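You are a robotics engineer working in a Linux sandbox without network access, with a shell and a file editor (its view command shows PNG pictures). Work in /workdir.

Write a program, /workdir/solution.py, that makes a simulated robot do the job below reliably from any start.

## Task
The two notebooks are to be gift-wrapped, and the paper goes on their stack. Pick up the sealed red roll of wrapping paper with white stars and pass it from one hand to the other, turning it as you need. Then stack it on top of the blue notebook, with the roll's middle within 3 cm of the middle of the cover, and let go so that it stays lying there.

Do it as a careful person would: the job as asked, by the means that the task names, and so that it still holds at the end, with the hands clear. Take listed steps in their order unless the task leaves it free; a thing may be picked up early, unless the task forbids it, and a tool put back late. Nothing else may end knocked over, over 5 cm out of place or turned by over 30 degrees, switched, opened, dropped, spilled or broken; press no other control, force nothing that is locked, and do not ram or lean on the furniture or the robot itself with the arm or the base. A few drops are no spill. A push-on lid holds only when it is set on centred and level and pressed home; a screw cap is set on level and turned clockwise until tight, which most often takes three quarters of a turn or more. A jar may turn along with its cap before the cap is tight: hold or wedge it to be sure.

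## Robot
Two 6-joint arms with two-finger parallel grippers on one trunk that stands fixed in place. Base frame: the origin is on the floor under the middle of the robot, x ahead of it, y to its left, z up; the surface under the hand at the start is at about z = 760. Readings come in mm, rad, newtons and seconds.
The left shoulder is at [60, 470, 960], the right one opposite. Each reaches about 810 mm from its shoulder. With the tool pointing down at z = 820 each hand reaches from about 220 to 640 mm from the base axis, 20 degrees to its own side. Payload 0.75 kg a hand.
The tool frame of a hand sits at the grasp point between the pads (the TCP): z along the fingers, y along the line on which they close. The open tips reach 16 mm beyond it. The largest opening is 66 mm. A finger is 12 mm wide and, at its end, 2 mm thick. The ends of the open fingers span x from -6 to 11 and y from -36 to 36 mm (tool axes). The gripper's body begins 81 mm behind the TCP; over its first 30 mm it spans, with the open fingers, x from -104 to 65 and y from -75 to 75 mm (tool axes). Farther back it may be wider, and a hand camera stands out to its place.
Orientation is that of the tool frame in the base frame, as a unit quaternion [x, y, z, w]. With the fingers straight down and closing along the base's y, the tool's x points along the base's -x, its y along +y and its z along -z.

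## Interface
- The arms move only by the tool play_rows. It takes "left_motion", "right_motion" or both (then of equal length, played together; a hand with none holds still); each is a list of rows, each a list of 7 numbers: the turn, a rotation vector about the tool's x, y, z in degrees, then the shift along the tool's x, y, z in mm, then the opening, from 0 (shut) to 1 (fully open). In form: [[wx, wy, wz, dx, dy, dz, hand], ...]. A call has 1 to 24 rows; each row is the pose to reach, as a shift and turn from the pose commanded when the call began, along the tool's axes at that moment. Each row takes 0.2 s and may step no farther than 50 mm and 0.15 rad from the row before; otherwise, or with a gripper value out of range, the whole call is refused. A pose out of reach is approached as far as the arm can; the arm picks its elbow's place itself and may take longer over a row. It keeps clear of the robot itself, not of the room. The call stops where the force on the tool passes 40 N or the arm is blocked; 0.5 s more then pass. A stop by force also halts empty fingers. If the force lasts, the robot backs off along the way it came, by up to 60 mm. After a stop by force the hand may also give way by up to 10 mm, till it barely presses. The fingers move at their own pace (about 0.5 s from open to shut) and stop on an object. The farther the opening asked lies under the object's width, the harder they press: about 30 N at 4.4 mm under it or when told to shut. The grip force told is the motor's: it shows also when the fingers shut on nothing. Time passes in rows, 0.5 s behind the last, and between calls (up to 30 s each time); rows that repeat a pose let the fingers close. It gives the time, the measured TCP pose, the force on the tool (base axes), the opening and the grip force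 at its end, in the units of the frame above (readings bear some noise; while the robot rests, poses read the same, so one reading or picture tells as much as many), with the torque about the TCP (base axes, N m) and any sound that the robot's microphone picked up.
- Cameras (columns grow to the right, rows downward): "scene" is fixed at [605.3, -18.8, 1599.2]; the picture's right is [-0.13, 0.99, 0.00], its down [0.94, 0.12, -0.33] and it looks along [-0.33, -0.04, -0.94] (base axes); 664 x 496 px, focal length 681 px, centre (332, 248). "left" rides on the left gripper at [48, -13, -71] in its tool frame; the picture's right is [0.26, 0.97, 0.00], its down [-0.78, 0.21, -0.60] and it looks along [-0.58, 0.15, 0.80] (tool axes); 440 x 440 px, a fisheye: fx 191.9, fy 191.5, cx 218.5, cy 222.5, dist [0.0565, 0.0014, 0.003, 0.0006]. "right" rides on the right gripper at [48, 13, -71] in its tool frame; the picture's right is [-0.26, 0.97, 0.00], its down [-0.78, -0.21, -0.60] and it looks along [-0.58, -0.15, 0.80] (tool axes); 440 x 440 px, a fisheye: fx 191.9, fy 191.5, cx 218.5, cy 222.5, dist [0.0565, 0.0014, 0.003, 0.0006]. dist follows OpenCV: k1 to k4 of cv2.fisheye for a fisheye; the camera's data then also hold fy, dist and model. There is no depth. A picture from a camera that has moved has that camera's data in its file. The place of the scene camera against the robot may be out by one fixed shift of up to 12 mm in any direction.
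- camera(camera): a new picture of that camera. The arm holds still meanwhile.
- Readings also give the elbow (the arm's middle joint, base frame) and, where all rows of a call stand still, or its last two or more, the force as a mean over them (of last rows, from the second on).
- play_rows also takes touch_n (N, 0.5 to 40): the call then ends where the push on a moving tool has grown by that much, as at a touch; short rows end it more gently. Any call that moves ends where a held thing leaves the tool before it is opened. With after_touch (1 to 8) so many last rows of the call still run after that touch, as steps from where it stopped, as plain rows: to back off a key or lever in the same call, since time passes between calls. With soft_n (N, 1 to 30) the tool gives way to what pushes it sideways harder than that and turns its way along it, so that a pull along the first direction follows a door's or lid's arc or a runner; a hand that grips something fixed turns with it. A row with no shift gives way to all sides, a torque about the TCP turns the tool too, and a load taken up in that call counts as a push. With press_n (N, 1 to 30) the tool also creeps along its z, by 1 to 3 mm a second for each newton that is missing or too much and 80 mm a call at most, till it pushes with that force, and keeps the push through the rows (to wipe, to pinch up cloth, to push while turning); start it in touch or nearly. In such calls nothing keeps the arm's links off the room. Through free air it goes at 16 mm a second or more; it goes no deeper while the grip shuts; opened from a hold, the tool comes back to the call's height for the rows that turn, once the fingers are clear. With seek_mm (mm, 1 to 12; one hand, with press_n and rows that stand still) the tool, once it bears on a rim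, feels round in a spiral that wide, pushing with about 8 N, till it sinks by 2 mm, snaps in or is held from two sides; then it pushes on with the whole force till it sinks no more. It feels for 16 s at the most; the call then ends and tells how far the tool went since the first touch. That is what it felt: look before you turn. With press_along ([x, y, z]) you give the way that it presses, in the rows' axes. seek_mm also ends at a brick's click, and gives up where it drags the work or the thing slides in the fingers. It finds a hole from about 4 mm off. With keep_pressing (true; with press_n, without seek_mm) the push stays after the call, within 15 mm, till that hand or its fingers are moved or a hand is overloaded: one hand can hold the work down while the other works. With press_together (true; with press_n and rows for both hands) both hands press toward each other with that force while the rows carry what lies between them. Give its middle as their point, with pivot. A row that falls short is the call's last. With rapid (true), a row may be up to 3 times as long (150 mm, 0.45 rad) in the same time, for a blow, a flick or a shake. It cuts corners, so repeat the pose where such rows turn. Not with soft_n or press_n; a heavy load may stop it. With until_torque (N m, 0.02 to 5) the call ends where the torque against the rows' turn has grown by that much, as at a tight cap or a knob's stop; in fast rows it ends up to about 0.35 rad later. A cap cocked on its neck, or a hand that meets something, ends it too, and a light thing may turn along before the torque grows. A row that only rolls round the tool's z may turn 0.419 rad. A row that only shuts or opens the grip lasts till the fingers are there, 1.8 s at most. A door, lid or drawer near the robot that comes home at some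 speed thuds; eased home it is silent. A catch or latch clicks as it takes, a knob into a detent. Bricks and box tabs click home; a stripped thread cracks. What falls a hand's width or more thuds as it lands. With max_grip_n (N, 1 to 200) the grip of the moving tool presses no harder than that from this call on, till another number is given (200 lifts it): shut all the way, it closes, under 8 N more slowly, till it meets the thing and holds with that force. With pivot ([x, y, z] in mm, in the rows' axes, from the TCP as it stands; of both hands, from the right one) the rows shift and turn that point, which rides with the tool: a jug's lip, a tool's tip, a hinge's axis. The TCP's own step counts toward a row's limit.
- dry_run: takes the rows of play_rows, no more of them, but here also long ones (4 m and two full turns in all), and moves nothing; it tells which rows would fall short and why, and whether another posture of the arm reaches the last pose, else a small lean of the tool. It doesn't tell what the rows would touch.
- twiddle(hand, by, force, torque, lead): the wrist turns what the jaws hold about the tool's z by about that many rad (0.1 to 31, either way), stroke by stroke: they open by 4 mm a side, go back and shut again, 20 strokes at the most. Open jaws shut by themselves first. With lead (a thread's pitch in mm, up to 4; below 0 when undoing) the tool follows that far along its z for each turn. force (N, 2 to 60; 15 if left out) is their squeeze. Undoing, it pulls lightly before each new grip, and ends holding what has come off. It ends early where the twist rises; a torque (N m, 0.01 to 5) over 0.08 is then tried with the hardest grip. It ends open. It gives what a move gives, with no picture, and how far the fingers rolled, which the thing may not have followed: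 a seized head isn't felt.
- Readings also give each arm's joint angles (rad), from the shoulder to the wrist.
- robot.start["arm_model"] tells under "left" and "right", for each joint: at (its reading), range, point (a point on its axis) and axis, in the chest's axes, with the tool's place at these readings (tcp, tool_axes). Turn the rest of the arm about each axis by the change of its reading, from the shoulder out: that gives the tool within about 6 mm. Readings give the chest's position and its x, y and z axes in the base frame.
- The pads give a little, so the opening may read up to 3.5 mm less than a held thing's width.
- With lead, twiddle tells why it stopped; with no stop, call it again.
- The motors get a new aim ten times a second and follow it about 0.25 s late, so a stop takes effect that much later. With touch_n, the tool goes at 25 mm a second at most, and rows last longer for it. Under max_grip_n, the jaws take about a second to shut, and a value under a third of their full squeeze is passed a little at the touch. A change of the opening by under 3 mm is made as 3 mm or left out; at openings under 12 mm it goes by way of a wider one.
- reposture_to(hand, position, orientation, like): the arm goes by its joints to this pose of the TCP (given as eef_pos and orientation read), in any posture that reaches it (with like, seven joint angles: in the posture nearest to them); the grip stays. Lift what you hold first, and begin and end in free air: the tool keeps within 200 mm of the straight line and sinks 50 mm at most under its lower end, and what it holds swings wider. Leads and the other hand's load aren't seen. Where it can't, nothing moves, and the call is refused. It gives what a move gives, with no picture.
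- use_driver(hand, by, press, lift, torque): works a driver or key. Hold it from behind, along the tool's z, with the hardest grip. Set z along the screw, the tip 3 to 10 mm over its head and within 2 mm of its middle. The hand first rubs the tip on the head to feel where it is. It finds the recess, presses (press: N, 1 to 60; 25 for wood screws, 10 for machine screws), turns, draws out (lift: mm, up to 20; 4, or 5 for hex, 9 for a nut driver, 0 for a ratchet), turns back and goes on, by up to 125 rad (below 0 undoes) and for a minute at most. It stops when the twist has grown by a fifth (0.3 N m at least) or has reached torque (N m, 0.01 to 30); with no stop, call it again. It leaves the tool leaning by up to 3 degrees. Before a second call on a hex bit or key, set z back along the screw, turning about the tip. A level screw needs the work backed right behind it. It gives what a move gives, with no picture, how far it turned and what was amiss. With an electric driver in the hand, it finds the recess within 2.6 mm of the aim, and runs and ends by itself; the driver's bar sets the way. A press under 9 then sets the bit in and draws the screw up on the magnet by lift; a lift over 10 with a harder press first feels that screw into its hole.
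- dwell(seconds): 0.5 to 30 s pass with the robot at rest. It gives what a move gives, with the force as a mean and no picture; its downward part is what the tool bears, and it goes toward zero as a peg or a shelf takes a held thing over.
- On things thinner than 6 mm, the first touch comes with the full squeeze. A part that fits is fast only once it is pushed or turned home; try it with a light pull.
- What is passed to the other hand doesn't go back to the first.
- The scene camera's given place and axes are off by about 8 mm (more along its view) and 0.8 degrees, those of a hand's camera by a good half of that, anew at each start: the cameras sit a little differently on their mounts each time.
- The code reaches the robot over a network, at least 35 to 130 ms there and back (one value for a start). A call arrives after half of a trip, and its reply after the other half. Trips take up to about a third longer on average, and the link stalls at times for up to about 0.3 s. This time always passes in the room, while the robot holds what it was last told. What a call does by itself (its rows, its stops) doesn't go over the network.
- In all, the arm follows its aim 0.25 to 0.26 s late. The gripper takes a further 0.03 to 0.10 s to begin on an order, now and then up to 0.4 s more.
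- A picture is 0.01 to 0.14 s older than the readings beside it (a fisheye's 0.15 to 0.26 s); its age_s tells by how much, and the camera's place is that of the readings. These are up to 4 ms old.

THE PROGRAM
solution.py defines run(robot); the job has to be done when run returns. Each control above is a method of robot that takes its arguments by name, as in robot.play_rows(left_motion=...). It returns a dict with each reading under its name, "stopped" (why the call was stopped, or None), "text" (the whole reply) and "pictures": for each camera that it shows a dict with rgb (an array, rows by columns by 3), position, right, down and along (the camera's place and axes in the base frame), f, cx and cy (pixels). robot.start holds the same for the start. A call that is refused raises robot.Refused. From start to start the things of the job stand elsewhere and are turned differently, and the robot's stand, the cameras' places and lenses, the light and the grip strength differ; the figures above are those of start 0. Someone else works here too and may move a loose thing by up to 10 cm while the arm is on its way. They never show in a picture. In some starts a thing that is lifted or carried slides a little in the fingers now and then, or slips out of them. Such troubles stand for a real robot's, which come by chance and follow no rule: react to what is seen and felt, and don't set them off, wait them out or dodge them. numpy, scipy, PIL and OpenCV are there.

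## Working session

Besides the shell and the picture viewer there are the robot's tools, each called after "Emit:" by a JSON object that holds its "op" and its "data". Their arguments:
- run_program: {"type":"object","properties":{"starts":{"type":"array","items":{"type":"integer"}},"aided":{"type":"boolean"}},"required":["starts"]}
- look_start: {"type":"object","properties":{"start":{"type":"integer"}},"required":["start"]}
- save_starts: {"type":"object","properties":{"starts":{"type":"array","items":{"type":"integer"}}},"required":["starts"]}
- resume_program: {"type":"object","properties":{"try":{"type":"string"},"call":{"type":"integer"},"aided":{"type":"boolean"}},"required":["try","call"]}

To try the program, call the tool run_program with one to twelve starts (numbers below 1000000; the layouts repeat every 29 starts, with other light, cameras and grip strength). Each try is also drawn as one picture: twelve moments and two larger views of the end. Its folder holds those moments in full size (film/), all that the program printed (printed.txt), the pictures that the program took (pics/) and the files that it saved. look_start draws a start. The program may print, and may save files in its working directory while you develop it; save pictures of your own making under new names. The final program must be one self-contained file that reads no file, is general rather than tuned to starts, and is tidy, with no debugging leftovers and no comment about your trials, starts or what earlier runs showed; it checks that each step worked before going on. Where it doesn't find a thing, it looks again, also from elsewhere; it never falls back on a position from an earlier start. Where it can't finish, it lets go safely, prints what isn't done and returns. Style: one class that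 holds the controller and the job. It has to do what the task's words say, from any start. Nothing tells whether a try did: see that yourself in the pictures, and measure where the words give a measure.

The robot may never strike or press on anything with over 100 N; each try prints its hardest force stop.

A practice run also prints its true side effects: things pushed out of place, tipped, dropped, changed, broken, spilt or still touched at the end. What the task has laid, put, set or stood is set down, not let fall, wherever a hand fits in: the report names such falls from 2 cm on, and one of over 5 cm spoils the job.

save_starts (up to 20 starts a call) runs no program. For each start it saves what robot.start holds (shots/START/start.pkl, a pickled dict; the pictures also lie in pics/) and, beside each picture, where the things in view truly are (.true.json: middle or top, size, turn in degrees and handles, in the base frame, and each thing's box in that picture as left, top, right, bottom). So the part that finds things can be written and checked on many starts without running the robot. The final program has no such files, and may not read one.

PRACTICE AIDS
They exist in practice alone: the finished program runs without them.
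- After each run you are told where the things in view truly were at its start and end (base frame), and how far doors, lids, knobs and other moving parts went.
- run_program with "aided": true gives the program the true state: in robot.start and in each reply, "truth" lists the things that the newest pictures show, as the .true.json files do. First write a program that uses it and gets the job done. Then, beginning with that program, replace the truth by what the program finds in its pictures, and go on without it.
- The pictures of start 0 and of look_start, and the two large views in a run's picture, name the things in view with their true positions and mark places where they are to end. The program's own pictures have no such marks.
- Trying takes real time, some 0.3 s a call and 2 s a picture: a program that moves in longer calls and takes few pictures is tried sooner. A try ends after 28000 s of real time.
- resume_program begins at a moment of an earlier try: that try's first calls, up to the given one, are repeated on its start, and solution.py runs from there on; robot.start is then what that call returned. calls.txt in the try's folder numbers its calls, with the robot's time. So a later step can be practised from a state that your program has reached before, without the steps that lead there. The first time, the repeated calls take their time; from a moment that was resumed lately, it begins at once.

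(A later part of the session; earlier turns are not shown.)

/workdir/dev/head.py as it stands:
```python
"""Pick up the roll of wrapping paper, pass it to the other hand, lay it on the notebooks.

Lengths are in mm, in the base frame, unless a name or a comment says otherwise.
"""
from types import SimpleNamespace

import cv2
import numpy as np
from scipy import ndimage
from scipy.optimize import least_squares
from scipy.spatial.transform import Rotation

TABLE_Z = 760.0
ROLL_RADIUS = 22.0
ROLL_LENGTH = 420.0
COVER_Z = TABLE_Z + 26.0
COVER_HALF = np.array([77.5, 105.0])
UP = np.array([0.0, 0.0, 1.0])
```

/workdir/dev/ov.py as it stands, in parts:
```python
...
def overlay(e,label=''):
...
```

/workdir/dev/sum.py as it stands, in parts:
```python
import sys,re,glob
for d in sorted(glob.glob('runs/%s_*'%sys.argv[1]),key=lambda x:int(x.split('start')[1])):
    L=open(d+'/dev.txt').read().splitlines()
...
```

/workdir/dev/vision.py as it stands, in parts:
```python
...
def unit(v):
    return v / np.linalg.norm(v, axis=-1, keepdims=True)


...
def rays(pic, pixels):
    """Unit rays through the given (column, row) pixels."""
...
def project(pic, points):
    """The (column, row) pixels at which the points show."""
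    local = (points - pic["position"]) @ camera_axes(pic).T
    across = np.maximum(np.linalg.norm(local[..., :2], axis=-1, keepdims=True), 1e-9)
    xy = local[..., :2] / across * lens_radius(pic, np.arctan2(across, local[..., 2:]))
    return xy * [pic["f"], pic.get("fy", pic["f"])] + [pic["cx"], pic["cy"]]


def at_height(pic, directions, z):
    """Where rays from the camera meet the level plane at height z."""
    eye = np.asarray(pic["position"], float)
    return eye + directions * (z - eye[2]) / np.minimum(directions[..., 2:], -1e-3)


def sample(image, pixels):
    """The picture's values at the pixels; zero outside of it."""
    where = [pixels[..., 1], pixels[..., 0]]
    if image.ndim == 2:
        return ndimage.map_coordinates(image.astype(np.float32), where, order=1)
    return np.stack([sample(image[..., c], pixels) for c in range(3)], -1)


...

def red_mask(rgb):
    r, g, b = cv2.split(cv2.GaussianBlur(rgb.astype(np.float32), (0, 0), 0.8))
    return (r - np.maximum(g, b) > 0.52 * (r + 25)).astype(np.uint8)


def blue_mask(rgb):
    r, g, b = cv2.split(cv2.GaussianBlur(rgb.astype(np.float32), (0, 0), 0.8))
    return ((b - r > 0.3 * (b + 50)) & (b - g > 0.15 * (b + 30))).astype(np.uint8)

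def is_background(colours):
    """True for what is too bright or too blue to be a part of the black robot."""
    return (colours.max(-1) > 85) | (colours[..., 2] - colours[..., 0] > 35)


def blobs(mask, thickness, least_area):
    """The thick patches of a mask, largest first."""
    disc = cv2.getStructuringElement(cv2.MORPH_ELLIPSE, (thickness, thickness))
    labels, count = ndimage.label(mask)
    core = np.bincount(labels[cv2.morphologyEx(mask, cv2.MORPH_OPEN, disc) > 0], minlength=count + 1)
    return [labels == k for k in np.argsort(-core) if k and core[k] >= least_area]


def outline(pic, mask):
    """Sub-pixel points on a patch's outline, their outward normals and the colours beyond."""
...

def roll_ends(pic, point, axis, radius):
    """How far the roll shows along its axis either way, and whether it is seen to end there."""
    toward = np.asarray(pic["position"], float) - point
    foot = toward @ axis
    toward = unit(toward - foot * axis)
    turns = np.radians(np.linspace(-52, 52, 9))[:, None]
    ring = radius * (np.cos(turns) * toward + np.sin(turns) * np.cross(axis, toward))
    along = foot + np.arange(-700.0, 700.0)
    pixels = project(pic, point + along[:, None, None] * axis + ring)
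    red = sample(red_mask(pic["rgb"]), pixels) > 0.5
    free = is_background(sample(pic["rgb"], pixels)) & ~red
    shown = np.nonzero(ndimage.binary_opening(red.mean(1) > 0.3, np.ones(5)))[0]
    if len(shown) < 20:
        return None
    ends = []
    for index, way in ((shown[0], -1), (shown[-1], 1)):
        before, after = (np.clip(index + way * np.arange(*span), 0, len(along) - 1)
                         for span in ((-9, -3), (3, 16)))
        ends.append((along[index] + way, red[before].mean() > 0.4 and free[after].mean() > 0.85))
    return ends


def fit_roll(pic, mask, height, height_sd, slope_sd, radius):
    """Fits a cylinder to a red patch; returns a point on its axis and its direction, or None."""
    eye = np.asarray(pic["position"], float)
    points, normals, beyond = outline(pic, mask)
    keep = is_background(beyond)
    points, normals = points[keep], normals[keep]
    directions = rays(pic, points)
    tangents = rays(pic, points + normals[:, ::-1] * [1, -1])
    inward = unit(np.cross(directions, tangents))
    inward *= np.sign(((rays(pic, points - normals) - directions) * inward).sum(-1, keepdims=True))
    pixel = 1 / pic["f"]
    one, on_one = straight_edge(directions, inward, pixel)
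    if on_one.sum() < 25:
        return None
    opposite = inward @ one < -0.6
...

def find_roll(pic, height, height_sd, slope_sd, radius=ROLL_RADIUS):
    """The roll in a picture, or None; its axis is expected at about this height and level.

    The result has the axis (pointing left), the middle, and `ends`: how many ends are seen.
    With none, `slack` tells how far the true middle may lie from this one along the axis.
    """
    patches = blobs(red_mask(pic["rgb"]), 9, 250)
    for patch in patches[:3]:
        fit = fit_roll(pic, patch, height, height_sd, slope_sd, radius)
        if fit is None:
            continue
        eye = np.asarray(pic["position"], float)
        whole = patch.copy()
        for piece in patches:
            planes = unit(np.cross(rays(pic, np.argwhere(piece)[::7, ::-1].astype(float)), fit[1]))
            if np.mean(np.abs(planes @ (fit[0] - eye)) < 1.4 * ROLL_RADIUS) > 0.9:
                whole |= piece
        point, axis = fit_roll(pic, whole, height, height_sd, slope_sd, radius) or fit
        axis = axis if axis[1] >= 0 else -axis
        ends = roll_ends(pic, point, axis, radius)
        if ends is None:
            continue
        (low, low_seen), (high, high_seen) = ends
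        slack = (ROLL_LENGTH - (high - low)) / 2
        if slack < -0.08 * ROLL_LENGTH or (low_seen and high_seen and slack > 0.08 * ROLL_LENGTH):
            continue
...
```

View /workdir/runs/011_start14/film.png

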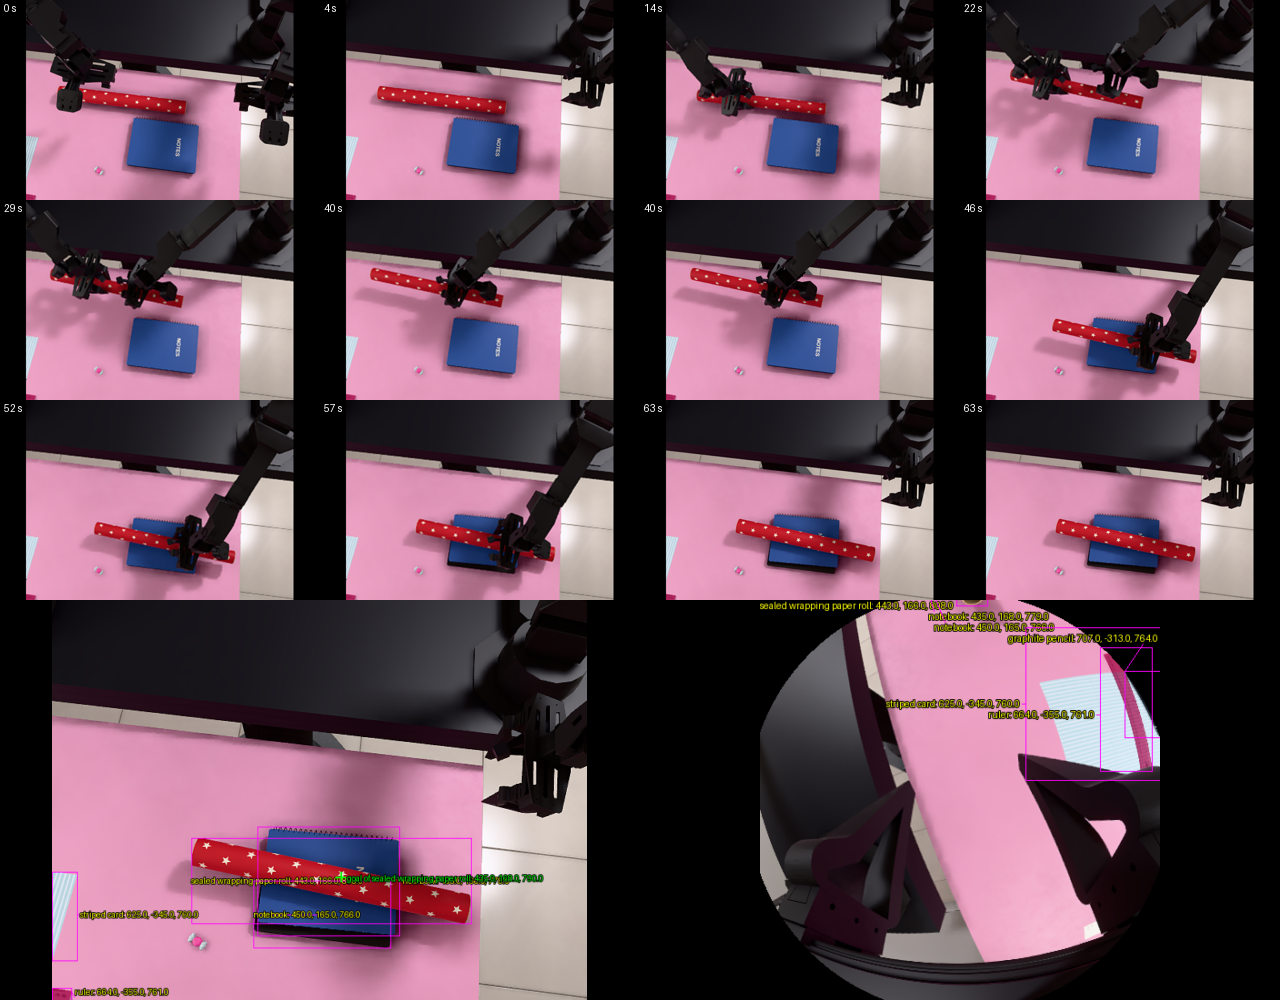

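```bash
cd /workdir && grep -v "miss" runs/011_start16/dev.txt | grep -v " play " | cut -c1-190; cat dev/ov.py; python3 dev/ov.py runs/011_start16 | head -30
```

```text
4.1 survey roll [324.9 105.5 782.1] [-0.  0.] 2 cover [506.8  48.  786. ] T[319 103 782] y-90 t0 [[500.0, 45.0, 779.0], [500.0, 45.0, 766.0]]
9.4   take right 110.0 err [  -0.9    7.9 -111.5    5.8] roll [312.   99.3 770.4] [ 4.6 -3.9] 1 T[319 103 782] y-90 t0
12.5   take right 55.0 err [-25.1  -0.4 -65.1   0.1] roll [310.  126.  770.6] [ 4.7 -3.8] 1 T[319 103 782] y-90 t0
14.1   take right 55.0 err [  1.3  -1.4 -51.9   0.4] roll [313.3 126.4 772.6] [ 4.4 -3.8] 0 T[319 103 782] y-90 t0
17.4   take right 0.0 err [-2.5 -0.5  1.   0.3] roll [313.3 126.4 773.9] [ 4.6 -3.8] 0 T[319 103 782] y-90 t0
19.5   held right off 114.5 foot [ 0.7 -3.6 -1.6] lean 24.8 w 36.5 32.2 d37.7 roll [303.7 202.4 769.7] [ 4.3 -3.7] T[315 105 782] y-90 t1
22.9   held right off 114.5 foot [ 0.8 -3.5 -1.7] lean 24.0 w 36.5 32.2 d37.7 roll [304.  202.5 819.5] [ 4.2 -2.9] T[314 105 831] y-90 t1
27.9   held right off 113.7 foot [ 0.6 -3.5 -1.3] lean 24.0 w 36.5 32.8 d37.7 roll [331.4  -0.8 825.3] [-0.3 -3.2] T[ 338 -102  836] y-96 t2
31.0   take left 110.0 err [ -82.2   26.3 -123.1    7.7] roll [ 334.3 -104.8  831.6] [-7.7  1.1] 1 T[ 338 -101  836] y-96 t2
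33.1   take left 110.0 err [  -0.6    3.5 -109.     0.9] roll [ 338.9 -106.2  833.9] [-7.3  0.4] 1 T[ 338 -101  836] y-96 t2
34.7   take left 55.0 err [  0.3  -2.6 -53.6   0.6] roll [ 335.5 -106.3  835.6] [-7.5  0.3] 1 T[ 338 -101  836] y-96 t2
38.0   take left 0.0 err [-1.5 -5.3  1.6  0.4] roll [ 331.9 -106.4  838.4] [-7.6 -0.1] 1 T[ 339 -100  836] y-96 t2
39.4   take left 0.0 err [-3.1  0.3  7.   0.8] roll [ 331.4 -105.5  838.6] [-7.6 -0.1] 1 T[ 339 -100  836] y-96 t2
40.9   take left 0.0 err [ 1.1  1.  -0.   0.4] roll [ 332.  -105.9  838.3] [-7.6 -0. ] 1 T[ 339 -100  836] y-96 t2
43.0   held left off -67.5 foot [-0.8 -0.1  1.8] lean 25.2 w 36.3 32.9 d36.5 roll [ 331.9 -104.1  838.3] [-7.8  0. ] T[338 -99 836] y-96 t2
52.3   held left off -71.4 foot [ 0.1 -0.4 -0.2] lean 25.9 w 37.0 32.9 d36.5 roll [ 330.7 -107.7  841.2] [-8.   0.7] T[337 -99 837] y-96 t2
53.7   held left off -72.1 foot [ 0.1 -0.4 -0.2] lean 26.0 w 37.0 33.2 d36.5 roll [ 330.4 -108.6  840.8] [-8.   0.7] T[337 -99 836] y-96 t2
53.7   scene cover [506.8  48.  786. ] shift [-15.1 -17.8   0. ] T[337 -99 836] y-96 t2
57.9   held left off -71.6 foot [ 0.1 -0.5 -0.1] lean 26.4 w 37.0 33.0 d36.5 roll [490.7  30.  837.1] [-0.2  0.2] T[495  36 835] y-88 t2
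57.9   scene cover [506.2  49.4 786. ] shift [ -9.9 -11.5   0. ] T[495  36 835] y-88 t2
62.2   held left off -72.4 foot [ 0.2 -0.7 -0.3] lean 26.8 w 37.0 33.7 d36.5 roll [498.8  37.1 838.8] [0.6 0.4] T[503  44 837] y-88 t2
62.2   scene cover [506.5  49.6 786. ] shift [ -9.7 -12.    0. ] T[503  44 837] y-88 t2
82.3 survey roll [506.9  48.6 807.9] [2. 0.] 1 cover [506.5  48.7 786. ] T[502  43 808] y-88 t0 [[500.0, 45.0, 779.0], [500.0, 45.0, 766.0]]
exec(open('dev/head.py').read()+open('dev/vision.py').read())
import pickle,sys
np.set_printoptions(precision=1,suppress=True,linewidth=160)
def overlay(e,label=''):
    p=e['pic']; im=p['rgb'].copy()
    h=782
    for t in e['truth']:
        if 'roll' in t['name']: h=t['centre'][2]
    if not e['truth'] and e['cam']!='scene': h=max(782,min(835,e['state'][e['cam']+'_eef_pos'][2]))
    r=find_roll(p,h,*((1,0.01) if e['cam']=='scene' else (60,.5)),e.get('radius',22))
    RR=e.get('radius',22)
    if r:
        eye=np.array(p['position']); t=eye-r.middle; t-=(t@r.axis)*r.axis; D=np.linalg.norm(t); t/=D; s=np.cross(r.axis,t)
        a=np.arccos(min(1,RR/D))
        P=[r.middle+u*r.axis+RR*(np.cos(a)*t+k*np.sin(a)*s) for k in(1,-1) for u in np.arange(-210,211,4)]
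        P+=[r.middle+u*r.axis+RR*(np.cos(b)*t+np.sin(b)*s) for u in(-210,210) for b in np.linspace(-a,a,15)]
        for q in project(p,np.array(P)):
            if np.all(np.abs(q)<2000): cv2.circle(im,tuple(int(round(v)) for v in q),0,(0,255,0),-1)
        label+=' ends%d'%r.ends
    if e['cam']=='scene':
        c=find_cover(p)
        if c:
            s=np.cross(c.axis,UP)
            Q=project(p,np.array([c.middle+i*77.5*s+j*105*c.axis for i,j in((1,1),(1,-1),(-1,-1),(-1,1))]))
            cv2.polylines(im,[np.round(Q).astype(np.int32)],True,(255,255,0),1)
    cv2.putText(im,label,(2,14),0,0.5,(255,255,0),1)
    return im
if __name__=='__main__':
    L=pickle.load(open(sys.argv[1]+'/log.pkl','rb'))
    idx=[int(a) for a in sys.argv[2:]]
    if not idx:
        for i,e in enumerate(L): print(i,e['cam'],e['state']['clock'],e['fn'])
    else:
        ims=[overlay(L[i],str(i)) for i in idx]
        H=max(i.shape[0] for i in ims); W=max(i.shape[1] for i in ims)
        ims=[np.pad(i,((0,H-i.shape[0]),(0,W-i.shape[1]),(0,0))) for i in ims]
        n=min(3,len(ims))
        while len(ims)%n: ims.append(ims[0]*0)
        cv2.imwrite('pics/a.png',np.vstack([np.hstack(ims[k:k+n]) for k in range(0,len(ims),n)])[:,:,::-1])
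0 scene 4.1 ['survey', 'survey', 'run']
1 right 9.4 ['look_from_hand', 'take', 'pick_up']
2 right 12.5 ['look_from_hand', 'take', 'pick_up']
3 right 14.1 ['look_from_hand', 'take', 'pick_up']
4 right 17.4 ['look_from_hand', 'take', 'pick_up']
5 right 19.5 ['measure_squeeze', 'take', 'pick_up']
6 right 22.9 ['look_from_hand', 'look_at_held', 'look_at_held']
7 right 27.9 ['look_from_hand', 'look_at_held', 'look_at_held']
8 left 31.0 ['look_from_hand', 'take', 'pass_over']
9 left 33.1 ['look_from_hand', 'take', 'pass_over']
10 left 34.7 ['look_from_hand', 'take', 'pass_over']
11 left 38.0 ['look_from_hand', 'take', 'pass_over']
12 left 39.4 ['look_from_hand', 'take', 'pass_over']
13 left 40.9 ['look_from_hand', 'take', 'pass_over']
14 left 43.0 ['measure_squeeze', 'take', 'pass_over']
15 left 52.3 ['look_from_hand', 'look_at_held', 'look_at_held']
16 left 53.7 ['look_from_hand', 'look_at_held', 'look_at_held']
17 scene 53.7 ['measure_from_scene', 'measure_from_scene', 'lay_on_cover']
18 left 57.9 ['look_from_hand', 'look_at_held', 'look_at_held']
19 scene 57.9 ['measure_from_scene', 'measure_from_scene', 'lay_on_cover']
20 left 62.2 ['look_from_hand', 'look_at_held', 'look_at_held']
21 scene 62.2 ['measure_from_scene', 'measure_from_scene', 'lay_on_cover']
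22 scene 82.3 ['survey', 'survey', 'run']
```

```bash
cd /workdir && python3 dev/ov.py runs/011_start16 1 2 3 5 7 8
```

```text
(no output)
```

View /workdir/pics/a.png

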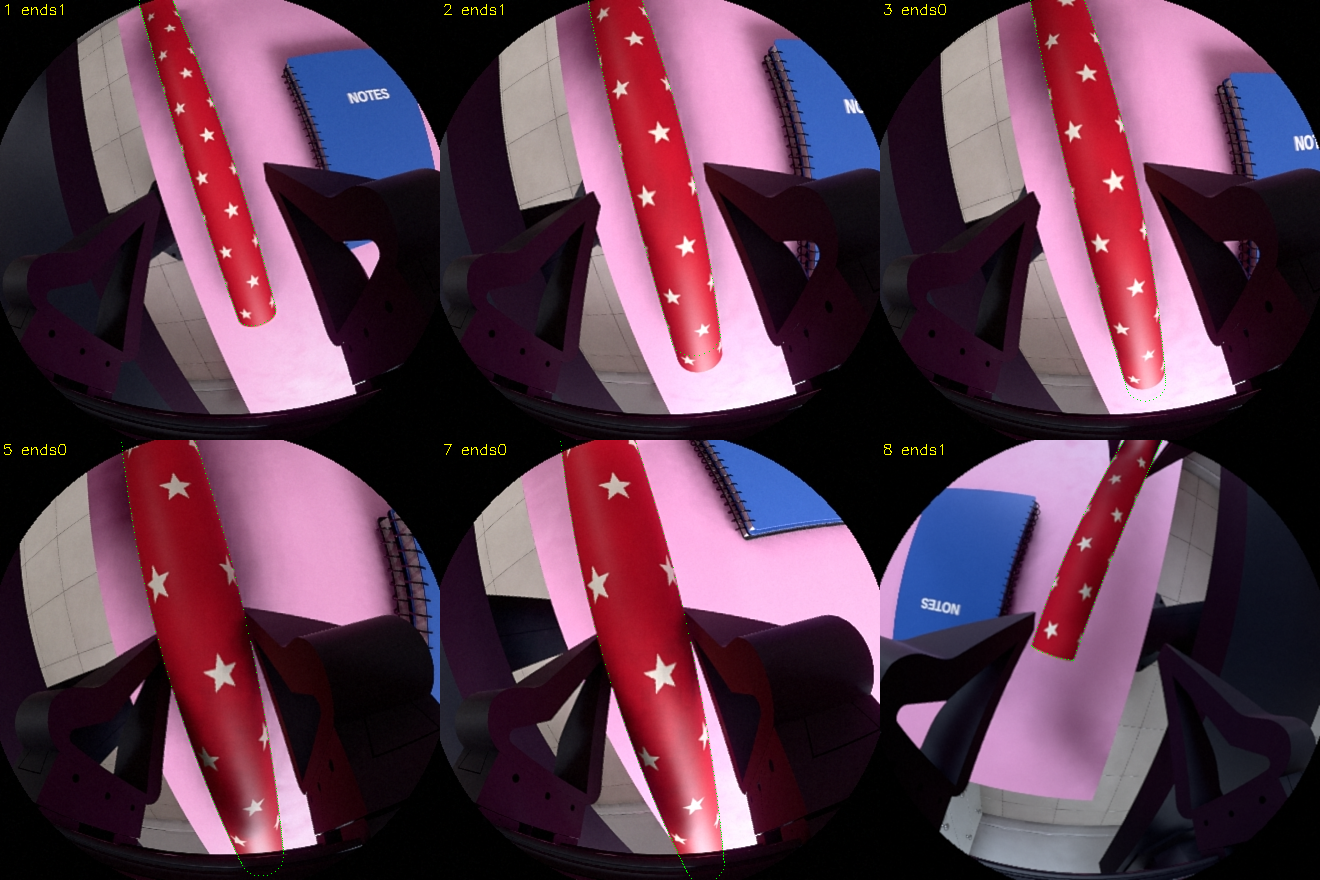

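```bash
cd /workdir && cat > dev/t3.py <<'EOF'
exec(open('dev/head.py').read()+open('dev/vision.py').read())
import pickle,sys,glob
from multiprocessing import Pool
np.set_printoptions(precision=1,suppress=True,linewidth=160)
def one(d):
    out=[]
    L=pickle.load(open(d+'/log.pkl','rb'))
    for i,e in enumerate(L):
        T=[t for t in e['truth'] if 'roll' in t['name']]
        if not T: continue
        c=np.array(T[0]['centre'],float)
        if e['cam']=='scene': r=find_roll(e['pic'],c[2],1,0.01,e['radius'] if c[2]>815 else 22)
        else: r=find_roll(e['pic'],c[2],60,.5,e['radius'])
        if r is None: out.append((d,i,e['cam'],e['fn'][0]+'/'+e['fn'][1],None,None,None)); continue
        out.append((d,i,e['cam'],e['fn'][0]+'/'+e['fn'][1],r.ends,(r.middle-c)@r.axis,r.slack))
    return out
if __name__=='__main__':
    D=[d for p in sys.argv[1:] for d in sorted(glob.glob('runs/%s_*'%p))]
    for res in Pool(8).map(one,D):
        s=''
        for d,i,cam,fn,ends,err,slack in res:
            s+=' %s'%cam[0]+('X' if ends is None else ('%+.0f'%err+'"'*(ends==2) if ends else ('.' if abs(err)<slack+15 else '!%+.0f/%.0f'%(err,slack))))
        print(res[0][0][5:].replace('start',''),s)
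EOF
nproc; time python3 dev/t3.py 010 011
```

```text
2
010_1  s-5 r+9 r+5 r. r. r. r. l+17 l+13 l. l. l. l. l. s-6 l. s-4 l. s-3 s-6"
010_11  s+29 l+1 l-1 l+2 l+2 l+3 l. l!+83/40 l. l. l. r-2 r. r. r. r. r. r. s+19 r. s+24" s+25"
010_19  s-11 l-14 l-10 l. l. l. l. l. l. l. r-13 r-9 r. r!-96/55 r. r. s-18 r. s-17 r. s-17 s-14"
010_3  s+10 r+3 r-2 r. r. r. r. l+4 l+6 l+7 l+6 l. l+15 l. l. s+7 l. s+8 l. s+8 s+6"
010_5  s+3" r+5 r. r. r+95 r-9 r. r. r. r. r. r. rX r. l-1 l-2 l. l. l. l. s+7 l. s+7 l. s+5 s+2"
010_9  s-18 r+5 r+8 r+7 r+7 r+6 r+30 r. r. rX r+93 l-2 l-1 l-3 l-1 l. l. l. l. l. s-17 l. s-16 s-14"
011_10  s-13" r+1 r+0 r+2 r. r. r. r. l+3 l+4 l+1 l+3 l+11 l-2 l-2 s-9 l-0 s-12 l+2 s-10 s-15"
011_12  s-1 l+2 l-1 l. l. l. l. r+1 r+0 r. r. r. r. s+1" r. s+6 s+5
011_13  s+9" r-0 r+22 r+24 r. r. r. r. l+5 l+3 l. l. l. l. s. l. s+11 l. s+9 s+8"
011_14  s-4" r-2 r+1 r. r. r. r. l+5 l. l. l. l. l. s-3" l. s-6" s-6"
011_15  s+2" r+12 r+10 r+8 r. r. r. r. l-6 l-3 l. l. l. l. s+2" l. s+7 l. s+7 s+4"
011_16  s+3" r-2 r+24 r. r. r. r. r. l-4 l-5 l-6 l-7 l-6 l-7 l-1 l-9 l-10 s+7 l-6 s+4 l-7 s+4 s+6
011_17  s+7" r+4 r+1 r. r!-76/46 r. r. l+4 l+7 l. l. l. l. s+8 l. s+6 l. s+7 s+7
011_18  s-0 r+15 r. r. r. r. r. r. l-7 l-2 l-2 l. l. l. l. l. s-1 l. s-3 s-5"
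011_2  s-7" r+0 r+1 r. r. r. r. l+7 l. l. l. l. l. l. s-3 l. s-3 s-7"
011_6  s-2" r+11 r+10 r. r. r. r. l+9 l+8 l+6 l+14 l+1 l+3 s+2 l+3 s-1 l+3 s-0 s-5"
011_7  s+11" r+8 r+8 r. r. r. r. l+3 l. l. l. l. l. l. l. l. s+10 l. s+11 s+13
011_8  s+7" r-2 r+0 r. r!-77/44 r. r. l-3 l. l. l. l. l. s+10 l. s+7 s+6"
real	0m25.978s
user	0m49.465s
sys	0m1.802s
```

```bash
cd /workdir && cat > dev/t4.py <<'EOF'
exec(open('dev/head.py').read()+open('dev/vision.py').read())
import pickle,sys
ims=[]
for d,i in [('011_start16',2),('011_start16',5),('011_start13',2),('010_start5',4),('010_start9',10),('010_start1',7),('011_start18',1),('010_start3',12)]:
    e=pickle.load(open('runs/'+d+'/log.pkl','rb'))[i]; rgb=e['pic']['rgb']
    r,g,b=cv2.split(cv2.GaussianBlur(rgb.astype(np.float32),(0,0),0.8))
    q=(r-np.maximum(g,b))/(r+25)
    hue=(b-g)/np.maximum(r-g,1)
    v=np.zeros_like(rgb)
    v[q>0.52]=(255,0,0); w=(q<=0.52)&(r-g>30)&(r>90)
    v[w&(hue<0.3)]=(255,160,0); v[w&(hue>=0.3)&(hue<0.45)]=(255,255,0); v[w&(hue>=0.45)]=(0,90,160)
    ims.append(np.vstack([rgb[220:,110:330],v[220:,110:330]]))
cv2.imwrite('pics/a.png',cv2.resize(np.vstack([np.hstack(ims[:4]),np.hstack(ims[4:])]),None,fx=1.2,fy=1.2)[:,:,::-1])
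EOF
python3 dev/t4.py
```

```text
(no output)
```

View /workdir/pics/a.png

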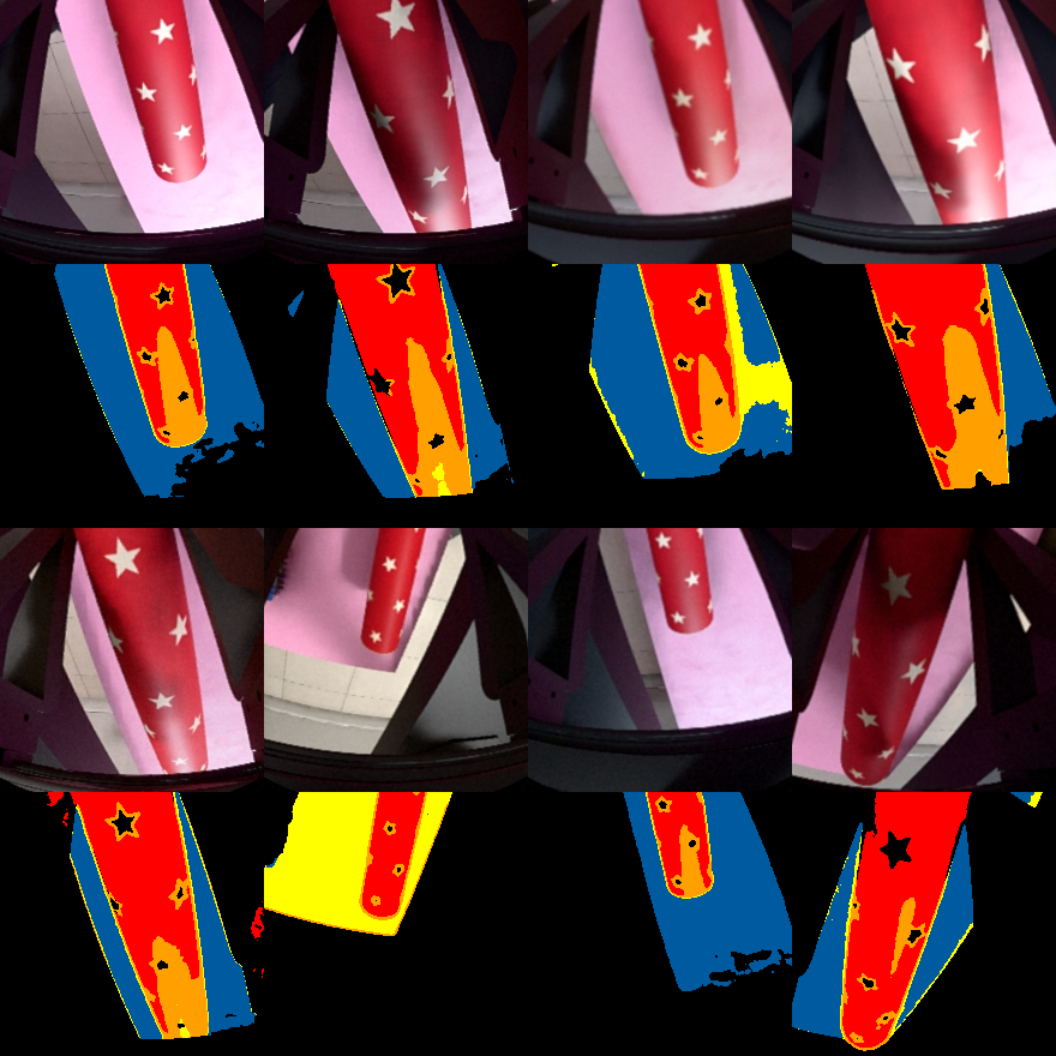

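```bash
cd /workdir && python3 - <<'EOF'
import re
s=open('dev/vision.py').read()
s=s.replace('''def red_mask(rgb):
    r, g, b = cv2.split(cv2.GaussianBlur(rgb.astype(np.float32), (0, 0), 0.8))
    return (r - np.maximum(g, b) > 0.52 * (r + 25)).astype(np.uint8)


def blue_mask(rgb):
    r, g, b = cv2.split(cv2.GaussianBlur(rgb.astype(np.float32), (0, 0), 0.8))
''','''def channels(rgb):
    return cv2.split(cv2.GaussianBlur(rgb.astype(np.float32), (0, 0), 0.8))


def red_mask(rgb):
    r, g, b = channels(rgb)
    return (r - np.maximum(g, b) > 0.52 * (r + 25)).astype(np.uint8)


def paper_mask(rgb):
    """The red mask and what gloss has washed out of it, told from the pink table by its hue."""
    r, g, b = channels(rgb)
    red = red_mask(rgb) > 0
    pale = ~red & (r > 90) & (r - g > 30)
    if not pale.any():
        return red
    hue = (b - g) / np.maximum(r - g, 1)
    return red | (pale & (hue < 0.55 * np.median(hue[red]) + 0.45 * np.median(hue[pale])))


def blue_mask(rgb):
    r, g, b = channels(rgb)
''')
old=s[s.index('def roll_ends'):s.index('def fit_roll')]
new='''def roll_ends(pic, point, axis, radius):
    """How far the roll shows along its axis either way, and whether it is seen to end there."""
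    toward = np.asarray(pic["position"], float) - point
    foot = toward @ axis
    reach = min(700.0, (np.linalg.norm(toward - foot * axis) - radius) / np.tan(GRAZING))
    toward = unit(toward - foot * axis)
    turns = np.radians(np.linspace(-52, 52, 9))[:, None]
    ring = radius * (np.cos(turns) * toward + np.sin(turns) * np.cross(axis, toward))
    along = foot + np.arange(-reach, reach)
    pixels = project(pic, point + along[:, None, None] * axis + ring)
    red = sample(paper_mask(pic["rgb"]), pixels) > 0.5
    free = is_background(sample(pic["rgb"], pixels)) & ~red
    shown = np.nonzero(ndimage.binary_opening(red.mean(1) > 0.45, np.ones(5)))[0]
    if len(shown) < 20:
        return None
    ends = []
    for index, way in ((shown[0], -1), (shown[-1], 1)):
        before, after = (np.clip(index + way * np.arange(*span), 0, len(along) - 1)
                         for span in ((-9, -3), (3, 16)))
        ends.append((along[index], red[before].mean() > 0.5 and free[after].mean() > 0.85))
    return ends


'''
s=s.replace(old,new)
open('dev/vision.py','w').write(s)
h=open('dev/head.py').read()
h=h.replace("UP = np","GRAZING = np.radians(20.0)  # a flatter view of the roll does not tell where it ends\nUP = np")
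open('dev/head.py','w').write(h)
EOF
time python3 dev/t3.py 010 011
```

```text
010_1  s-8" r+9 r+3 r. r. r. r. l+20 l+16 l. l. l. l. l. s-7 l. s-5 l. s-4 s-6"
010_11  s+24" l+2 l+1 l+4 l+3 l+4 l. l!+85/44 l. l. l. r-4 r. r. r. r. r. r. s+21 r. s+23" s+24"
010_19  s-13 l-12 l-9 l. l. l. l. l. l. l. r-14 r-12 r. r. r. r. s-16 r. s-15 r. s-15 s-14"
010_3  sX rX r!-108/1 r. r. r. r. l+4 l+7 l+7 l+10 l. l. l. l. s+6 l. s+7 l. s+6 s+6"
010_5  s+3" r+2 r+2 r+2 r. r-3" r+2 r+2 r+2 r. r. r. r!-154/0 r. l-0 l-1 l. l. l. l. s+6 l. s+5 l. s+4 s+3"
010_9  s-20 r+3 r+6 r+4 r+4 r+4 r. r. r. r!-103/0 r. l-0 l+2 l-1 l+1 l. l. l. l. l. s-19 l. s-17 s-13"
011_10  s-13" r-1 r-1 r-0 r. r. r. r. l. l+9 l. l. l. l. l. s-11 l. s-13 l. s-11 s-14"
011_12  s+0" l+4 l+1 l. l. l. l. r-1 r-1 r. r. r. r. s+1" r. s+7 s+6
011_13  s+9" r-4 r-4 r-4 r. r. r. r. l+6 l+4 l. l. l. l. s. l. s. l. sX s+7"
011_14  s-3" r-3 r-2 r. r. r. r. l+7 l. l. l. l. l. s-3" l. s-6" s-6"
011_15  s+1" rX r+8 r+4 r. r. r. r. l-6 l-3 l. l. l. l. s+1" l. s+6 l. s+6 s+4"
011_16  s+3" r-4 r-0 r-1 r. r. r. r. l-4 l-4 l-4 l-5 l-8 l-4 l+2 l-8 l-8 s+6 l-4 s+4 l-4 s+4 s+5
011_17  s+7" r+2 r-2 r. r!-74/54 r. r. l+5 l+7 l. l. l. l. s+7 l. s+4 l. s+5 s+5
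011_18  s-1 r+12 r+9 r. r. r. r. r. l-4 l+0 l+0 l. l. l. l. l. s-2 l. s-5 s-5"
011_2  s-7" r-1 r-1 r. r. r. r. l+9 l. l. l. l. l. l. s-6" l. s-4 s-7"
011_6  s-2" r+10 r+8 r. r. r. r. l+10 l+9 l. l. l. l. s+1 l. s-2 l. s-1 s-5"
011_7  s+10" r+6 r+6 r. r. r. r. l+5 l. l. l. l. l. l. l. l. s+8 l. s+10 s+12
011_8  s+8" r-4 r-2 r. r!-79/48 r. r. l-2 l. l. l. l. l. s+9 l. s+5 s+5
real	0m29.016s
user	0m55.166s
sys	0m2.261s
```

```bash
cd /workdir && cat > dev/t4.py <<'EOF'
exec(open('dev/ov.py').read().split("if __name__")[0])
ims=[]
for a in sys.argv[1:]:
    d,i=a.split(':'); i=int(i)
    L=[e for e in pickle.load(open('runs/'+d.replace('_','_start')+'/log.pkl','rb')) if any('roll' in t['name'] for t in e['truth'])]
    e=L[i]; rgb=e['pic']['rgb']
    v=np.zeros_like(rgb); v[paper_mask(rgb)]=(255,160,0); v[red_mask(rgb)>0]=(255,0,0)
    print(a,e['fn'],e['radius'])
    ims.append(np.vstack([cv2.resize(overlay(e,a),(330,330)),cv2.resize(v,(330,330))]))
n=4
while len(ims)%n: ims.append(ims[0]*0)
cv2.imwrite('pics/a.png',np.vstack([np.hstack(ims[k:k+n]) for k in range(0,len(ims),n)])[:,:,::-1])
EOF
python3 dev/t4.py 010_3:0 010_3:1 011_15:1 011_13:18 010_11:7 011_17:4 010_5:12 010_9:9
```

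```text
010_3:0 ['survey', 'survey', 'run'] 22.0
010_3:1 ['look_from_hand', 'take', 'pick_up'] 22.0
011_15:1 ['look_from_hand', 'take', 'pick_up'] 22.0
011_13:18 ['measure_from_scene', 'measure_from_scene', 'lay_on_cover'] 18.564655616156827
010_11:7 ['measure_squeeze', 'take', 'pick_up'] 22.0
011_17:4 ['measure_squeeze', 'take', 'pick_up'] 22.0
010_5:12 ['look_from_hand', 'look_at_held', 'look_at_held'] 19.214262700578495
010_9:9 ['look_from_hand', 'look_at_held', 'look_at_held'] 18.665480013176882
```

View /workdir/pics/a.png

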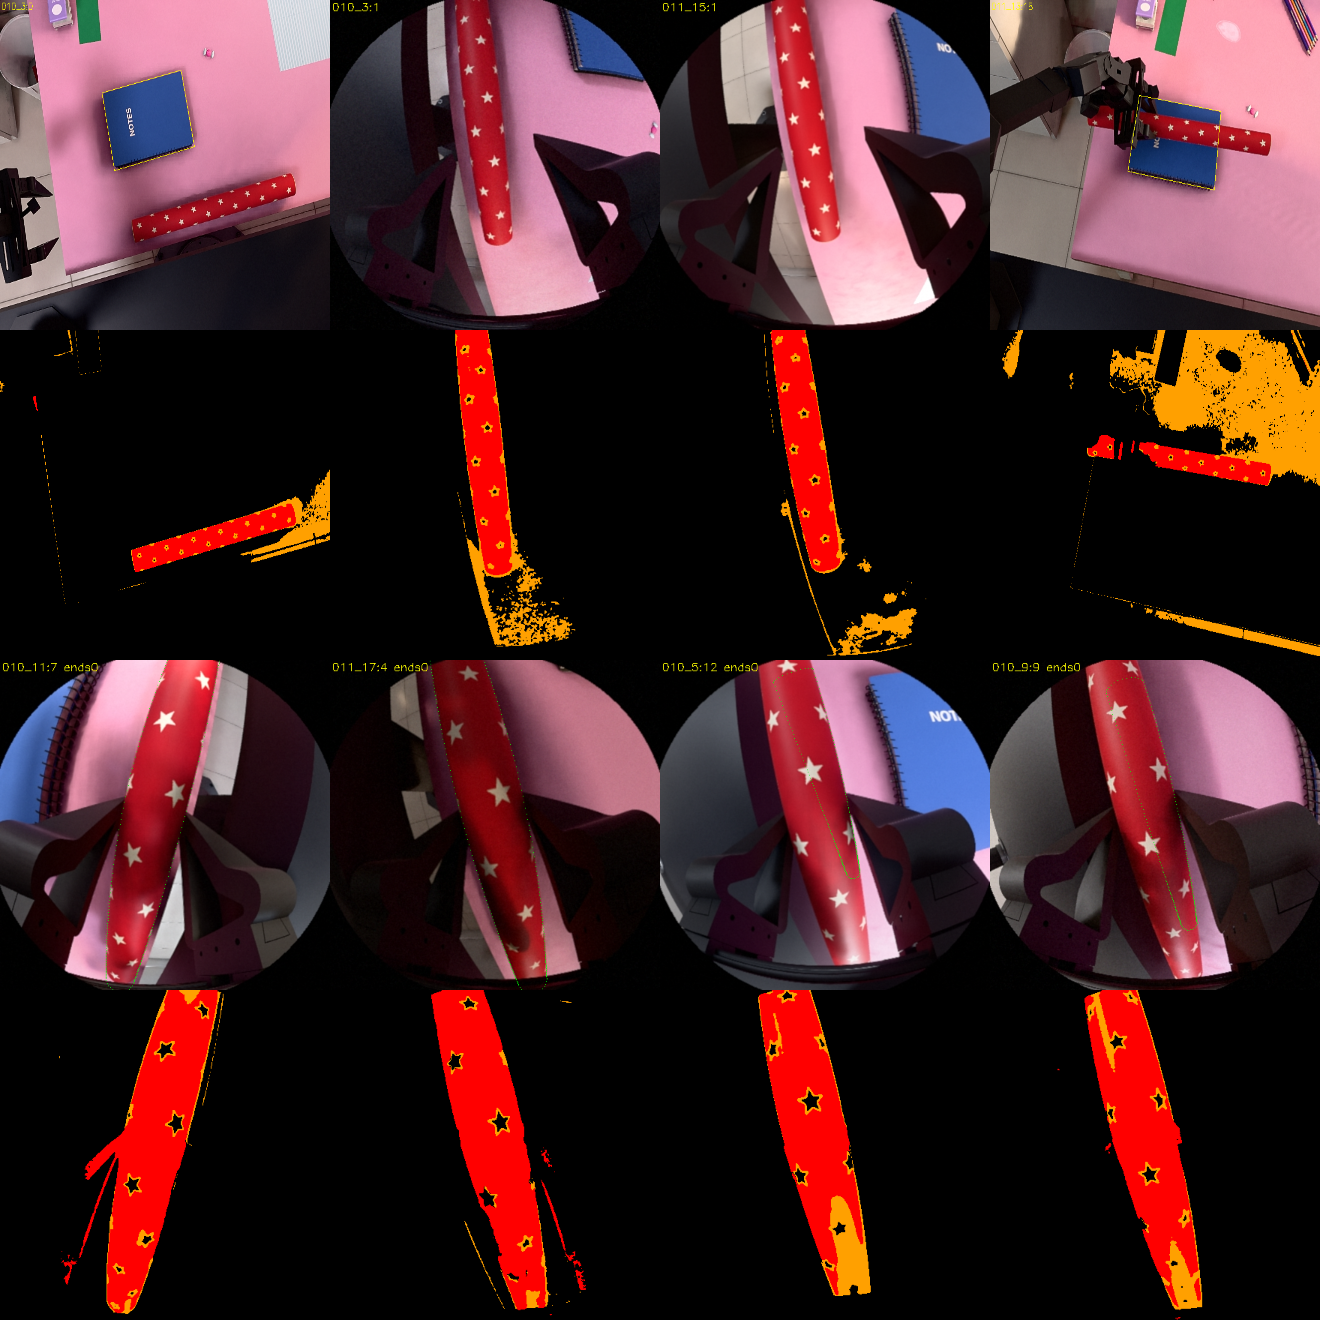

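```bash
cd /workdir && cat > dev/t5.py <<'EOF'
exec(open('dev/ov.py').read().split("if __name__")[0])
for a in sys.argv[1:]:
    d,i=a.split(':'); i=int(i)
    L=[e for e in pickle.load(open('runs/'+d.replace('_','_start')+'/log.pkl','rb')) if any('roll' in t['name'] for t in e['truth'])]
    e=L[i]; pic=e['pic']; rgb=pic['rgb']; T=[t for t in e['truth'] if 'roll' in t['name']][0]; c=np.array(T['centre'],float)
    P=blobs(red_mask(rgb),9,250)[0]
    point,axis=fit_roll(pic,P,c[2],*((1,.01) if e['cam']=='scene' else (60,.5)),e['radius'])
    axis=axis*np.sign(axis[1])*(1 if e['cam']=='left' else -1); point=point+((c-point)@axis)*axis
    toward=np.array(pic['position'])-point; toward=unit(toward-(toward@axis)*axis)
    turns=np.radians(np.linspace(-60,60,11))[:,None]
    ring=e['radius']*(np.cos(turns)*toward+np.sin(turns)*np.cross(axis,toward))
    along=np.arange(130,260,6.)
    r,g,b=channels(rgb); q=(r-np.maximum(g,b))/(r+25)
    Q=np.sort(sample(q,project(pic,point+along[:,None,None]*axis+ring)),1)
    print('%-10s'%a,' '.join('%2d'%v for v in Q[:,-3]*100))
EOF
python3 dev/t5.py 011_16:2 011_16:3 011_13:2 011_13:3 010_5:4 010_9:6 010_9:10 011_18:1 011_15:1 010_3:0 010_3:1 010_1:7 010_3:12 011_13:18 011_10:12
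```

```text
011_16:2   60 63 62 61 60 60 59 57 56 54 47 47 51 42  5  0  0  0  0  0  0  0
011_16:3   58 59 58 57 56 55 54 53 52 50 42 42 46 38  6  0  0  0  0  0  0  0
011_13:2   59 68 66 65 65 64 62 61 59 58 52 46 49 51 26  8  6  6  5  5  5  8
011_13:3   57 63 62 62 61 59 57 56 55 53 51 42 45 45 21  8  5  5  7  6  7  9
010_5:4    48 49 49 48 48 36 29 27  4  3  5 16 15 10  9  8  0  0  0  0  0  0
010_9:6    61 59 58 57 56 56 55 55 53 47 38 37 46 40 33 35 48 46 45 41 43 35
010_9:10   43 51 54 53 51 49 50 49 48 45 39 40 36 35 43 48 46 44 43 39 40 35
011_18:1   64 64 64 63 62 61 61 59 56 54 58 43  4  2  2  2  1  2  2  2  1  0
011_15:1   73 73 73 73 73 72 72 70 65 62 70 62 23 19 19 18 18 18 18 18 18 17
010_3:0    73 73 74 74 73 74 74 74 72 73 74 74 34 31 30 28 27 26 26 26 26 26
010_3:1    72 72 72 72 72 71 71 71 71 68 65 67 71 42 22 21 21 21 20 20 20 20
010_1:7    74 73 73 74 74 74 74 71 74 74 75 74 72 71 72 74 59 21 19 19 19 18
010_3:12   64 64 67 68 68 67 67 67 65 64 65 65 59 59 58 59 43 16 12 19 15  8
011_13:18  73 73 72 71 72 73 73 73 73 72 73 73 43 28 28 28 28 27 26 25 25 25
011_10:12  70 72 74 73 73 73 74 73 73 73 72 69 69 67 67 52 22 11 10 26 13  9
```

```bash
cd /workdir && python3 - <<'EOF'
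s=open('dev/vision.py').read()
old=s[s.index('def red_mask'):s.index('def blue_mask')]
s=s.replace(old,'''def redness(rgb):
    r, g, b = channels(rgb)
    return (r - np.maximum(g, b)) / (r + 25)


def paper_share(rgb):
    """The redness on a scale from 0, the pink table, to 1, the paper; gloss lies in between."""
    r, g, _ = channels(rgb)
    red = redness(rgb)
    pink = (red <= PAPER_RED) & (r > 90) & (r - g > 30)
    table = np.median(red[pink]) if pink.any() else 0.0
    return (red - table) / (np.median(red[red > PAPER_RED]) - table)


''')
old=s[s.index('def roll_ends'):s.index('def find_roll')]
new='''def roll_ends(pic, point, axis, radius):
    """How far the roll shows along its axis either way, and whether it is seen to end there."""
    toward = np.asarray(pic["position"], float) - point
    foot = toward @ axis
    reach = np.clip((np.linalg.norm(toward - foot * axis) - radius) / np.tan(GRAZING), 20.0, 700.0)
    toward = unit(toward - foot * axis)
    turns = np.radians(np.linspace(-52, 52, 9))[:, None]
    ring = radius * (np.cos(turns) * toward + np.sin(turns) * np.cross(axis, toward))
    along = foot + np.arange(-reach, reach)
    pixels = project(pic, point + along[:, None, None] * axis + ring)
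    surely = (sample(redness(pic["rgb"]), pixels) > PAPER_RED).mean(1) > 0.3
    share = np.sort(sample(paper_share(pic["rgb"]), pixels), axis=1)[:, -3]
    shown = np.nonzero(ndimage.binary_propagation(ndimage.binary_opening(surely, np.ones(5)), mask=share > 0.45))[0]
    if len(shown) < 20:
        return None
    bright = is_background(sample(pic["rgb"], pixels))
    ends = []
    for index, way in ((shown[0], -1), (shown[-1], 1)):
        before, after = (np.clip(index + way * np.arange(*span), 0, len(along) - 1)
                         for span in ((-9, -3), (4, 16)))
        sharp = share[before].mean() - share[after].mean() > 0.35 and share[after].mean() < 0.3
        ends.append((along[index], sharp and bright[after].mean() > 0.85))
    return ends


def fit_roll(pic, mask, *prior):
    """Fits a cylinder to a red patch; returns a point on its axis and its direction, or None.

    Outline that borders on something dark may be a finger's, and is used only when needed.
    """
    points, normals, beyond = outline(pic, mask)
    inner = rays(pic, np.argwhere(mask)[::7, ::-1].astype(float))
    for keep in (is_background(beyond), beyond.any(-1)):
        fit = fit_cylinder(pic, points[keep], normals[keep], *prior)
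        if fit and share_on_roll(pic, inner, *fit) > 0.8:
            return fit
    return None


def share_on_roll(pic, directions, point, axis):
    """The share of the rays that pass the roll's axis closely enough to meet it."""
    gaps = unit(np.cross(directions, axis)) @ (point - pic["position"])
    return np.mean(np.abs(gaps) < 1.3 * ROLL_RADIUS)


def fit_cylinder(pic, points, normals, height, height_sd, slope_sd, radius):
    """The cylinder whose sides run along these outline points, or None."""
    eye = np.asarray(pic["position"], float)
'''+old[old.index('    directions = rays(pic, points)'):]
s=s.replace(old,new)
s=s.replace('blobs(red_mask(pic["rgb"]), 9, 250)','blobs((redness(pic["rgb"]) > PAPER_RED).astype(np.uint8), 9, 250)')
old=s[s.index('        eye = np.asarray(pic["position"], float)\n        whole'):s.index('        point, axis = fit_roll(pic, whole')]
s=s.replace(old,'''        whole = patch.copy()
        for piece in patches:
            if share_on_roll(pic, rays(pic, np.argwhere(piece)[::7, ::-1].astype(float)), *fit) > 0.9:
                whole |= piece
''')
open('dev/vision.py','w').write(s)
h=open('dev/head.py').read()
h=h.replace("GRAZING =","PAPER_RED = 0.52            # the least redness of the paper where it is not glossy\nGRAZING =")
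open('dev/head.py','w').write(h)
EOF
time python3 dev/t3.py 010 011
```

```text
010_1  s-8" r+10 r+5 r. r. r. r. l+18 l+13 l. l. l. l. l. s-6 l. s-3 l. s-2 s-6"
010_11  s+30 l+1 l+0 l+3 l+3 l+4 l. l!+83/41 l. l. l. r-2 r. r. r. r. r. r. s+18 r. s+23" s+25"
010_19  s-11 l-14 l-10 l. l. l. l. l. l. l. r-12 r-10 r. r. r. r. s-13" r. s-18 r. s-13" s-15"
010_3  s+11 r+2 r-3 r. r. r. r. l+3 l+7 l+7 l+9 l. l. l. l. s+8 l. s+8 l. s+8 s+6"
010_5  s+3" r+4 r. r. r. r-8 r+4 r. r. r. r. r. r. r. l-1 l-2 l. l. l. l. s+8 l. s+7 l. s+6 s+2"
010_9  s-18 r+4 r+8 r+6 r+6 r+5 r. r. r. r. r. l-1 l-0 l-2 l-1 l. l. l. l. l. s-17 l. s-16 s-14"
011_10  s-13" r+0 r+0 r+2 r. r. r. r. l+3 l+3 l. l. l. l. l. s-9 l. s-11 l. s-10 s-15"
011_12  s+1" l+2 l+0 l. l. l. l. r+2 r+1 r. r. r. r. s+2" r. s+5 s+4
011_13  s+9" r-1 r-1 r. r. r. r. r. l+5 l+4 l. l. l. l. s. l. s+12 l. s+9 s+8"
011_14  s-4" r-1 r-0 r. r. r. r. l+5 l. l. l. l. l. s-3" l. s-6" s-6"
011_15  s+2" r+12 r+11 r+8 r. r. r. r. l-7 l-3 l. l. l. l. s+2" l. s+8 l. s+8 s+5"
011_16  s+3" r-3 r+2 r. r. r. r. r. l-4 l-5 l-4 l-5 l-5 l-5 l+2 l-9 l-9 s+7 l-5 s+5 l-5 s+5 s+6
011_17  s+7" r+5 r+1 r. r!-74/49 r. r. l+3 l+6 l. l. l. l. s+8 l. s+7 l. s+7 s+8
011_18  s+1 r+13 r+11 r. r. r. r. r. l-6 l-2 l-1 l. l. l. l. l. s-1 l. s-3 s-5"
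011_2  s-7" r+1 r-0 r. r!-72/51 r. r. l+8 l. l. l. l. l. l. s-6" l. s-3 s-7"
011_6  s-2" r+11 r+9 r. r. r. r. l+8 l+8 l. l. l. l. s+2 l. s-1 l. s-0 s-5"
011_7  s+11" r+8 r+8 r. r. r. r. l+3 l. l. l. l. l. l. l. l. s+10 l. s+12 s+14
011_8  s+8" r-2 r-0 r. r!-76/45 r. r. l-2 l. l. l. l. l. s+11 l. s+8 s+6"
real	0m28.145s
user	0m53.082s
sys	0m2.591s
```

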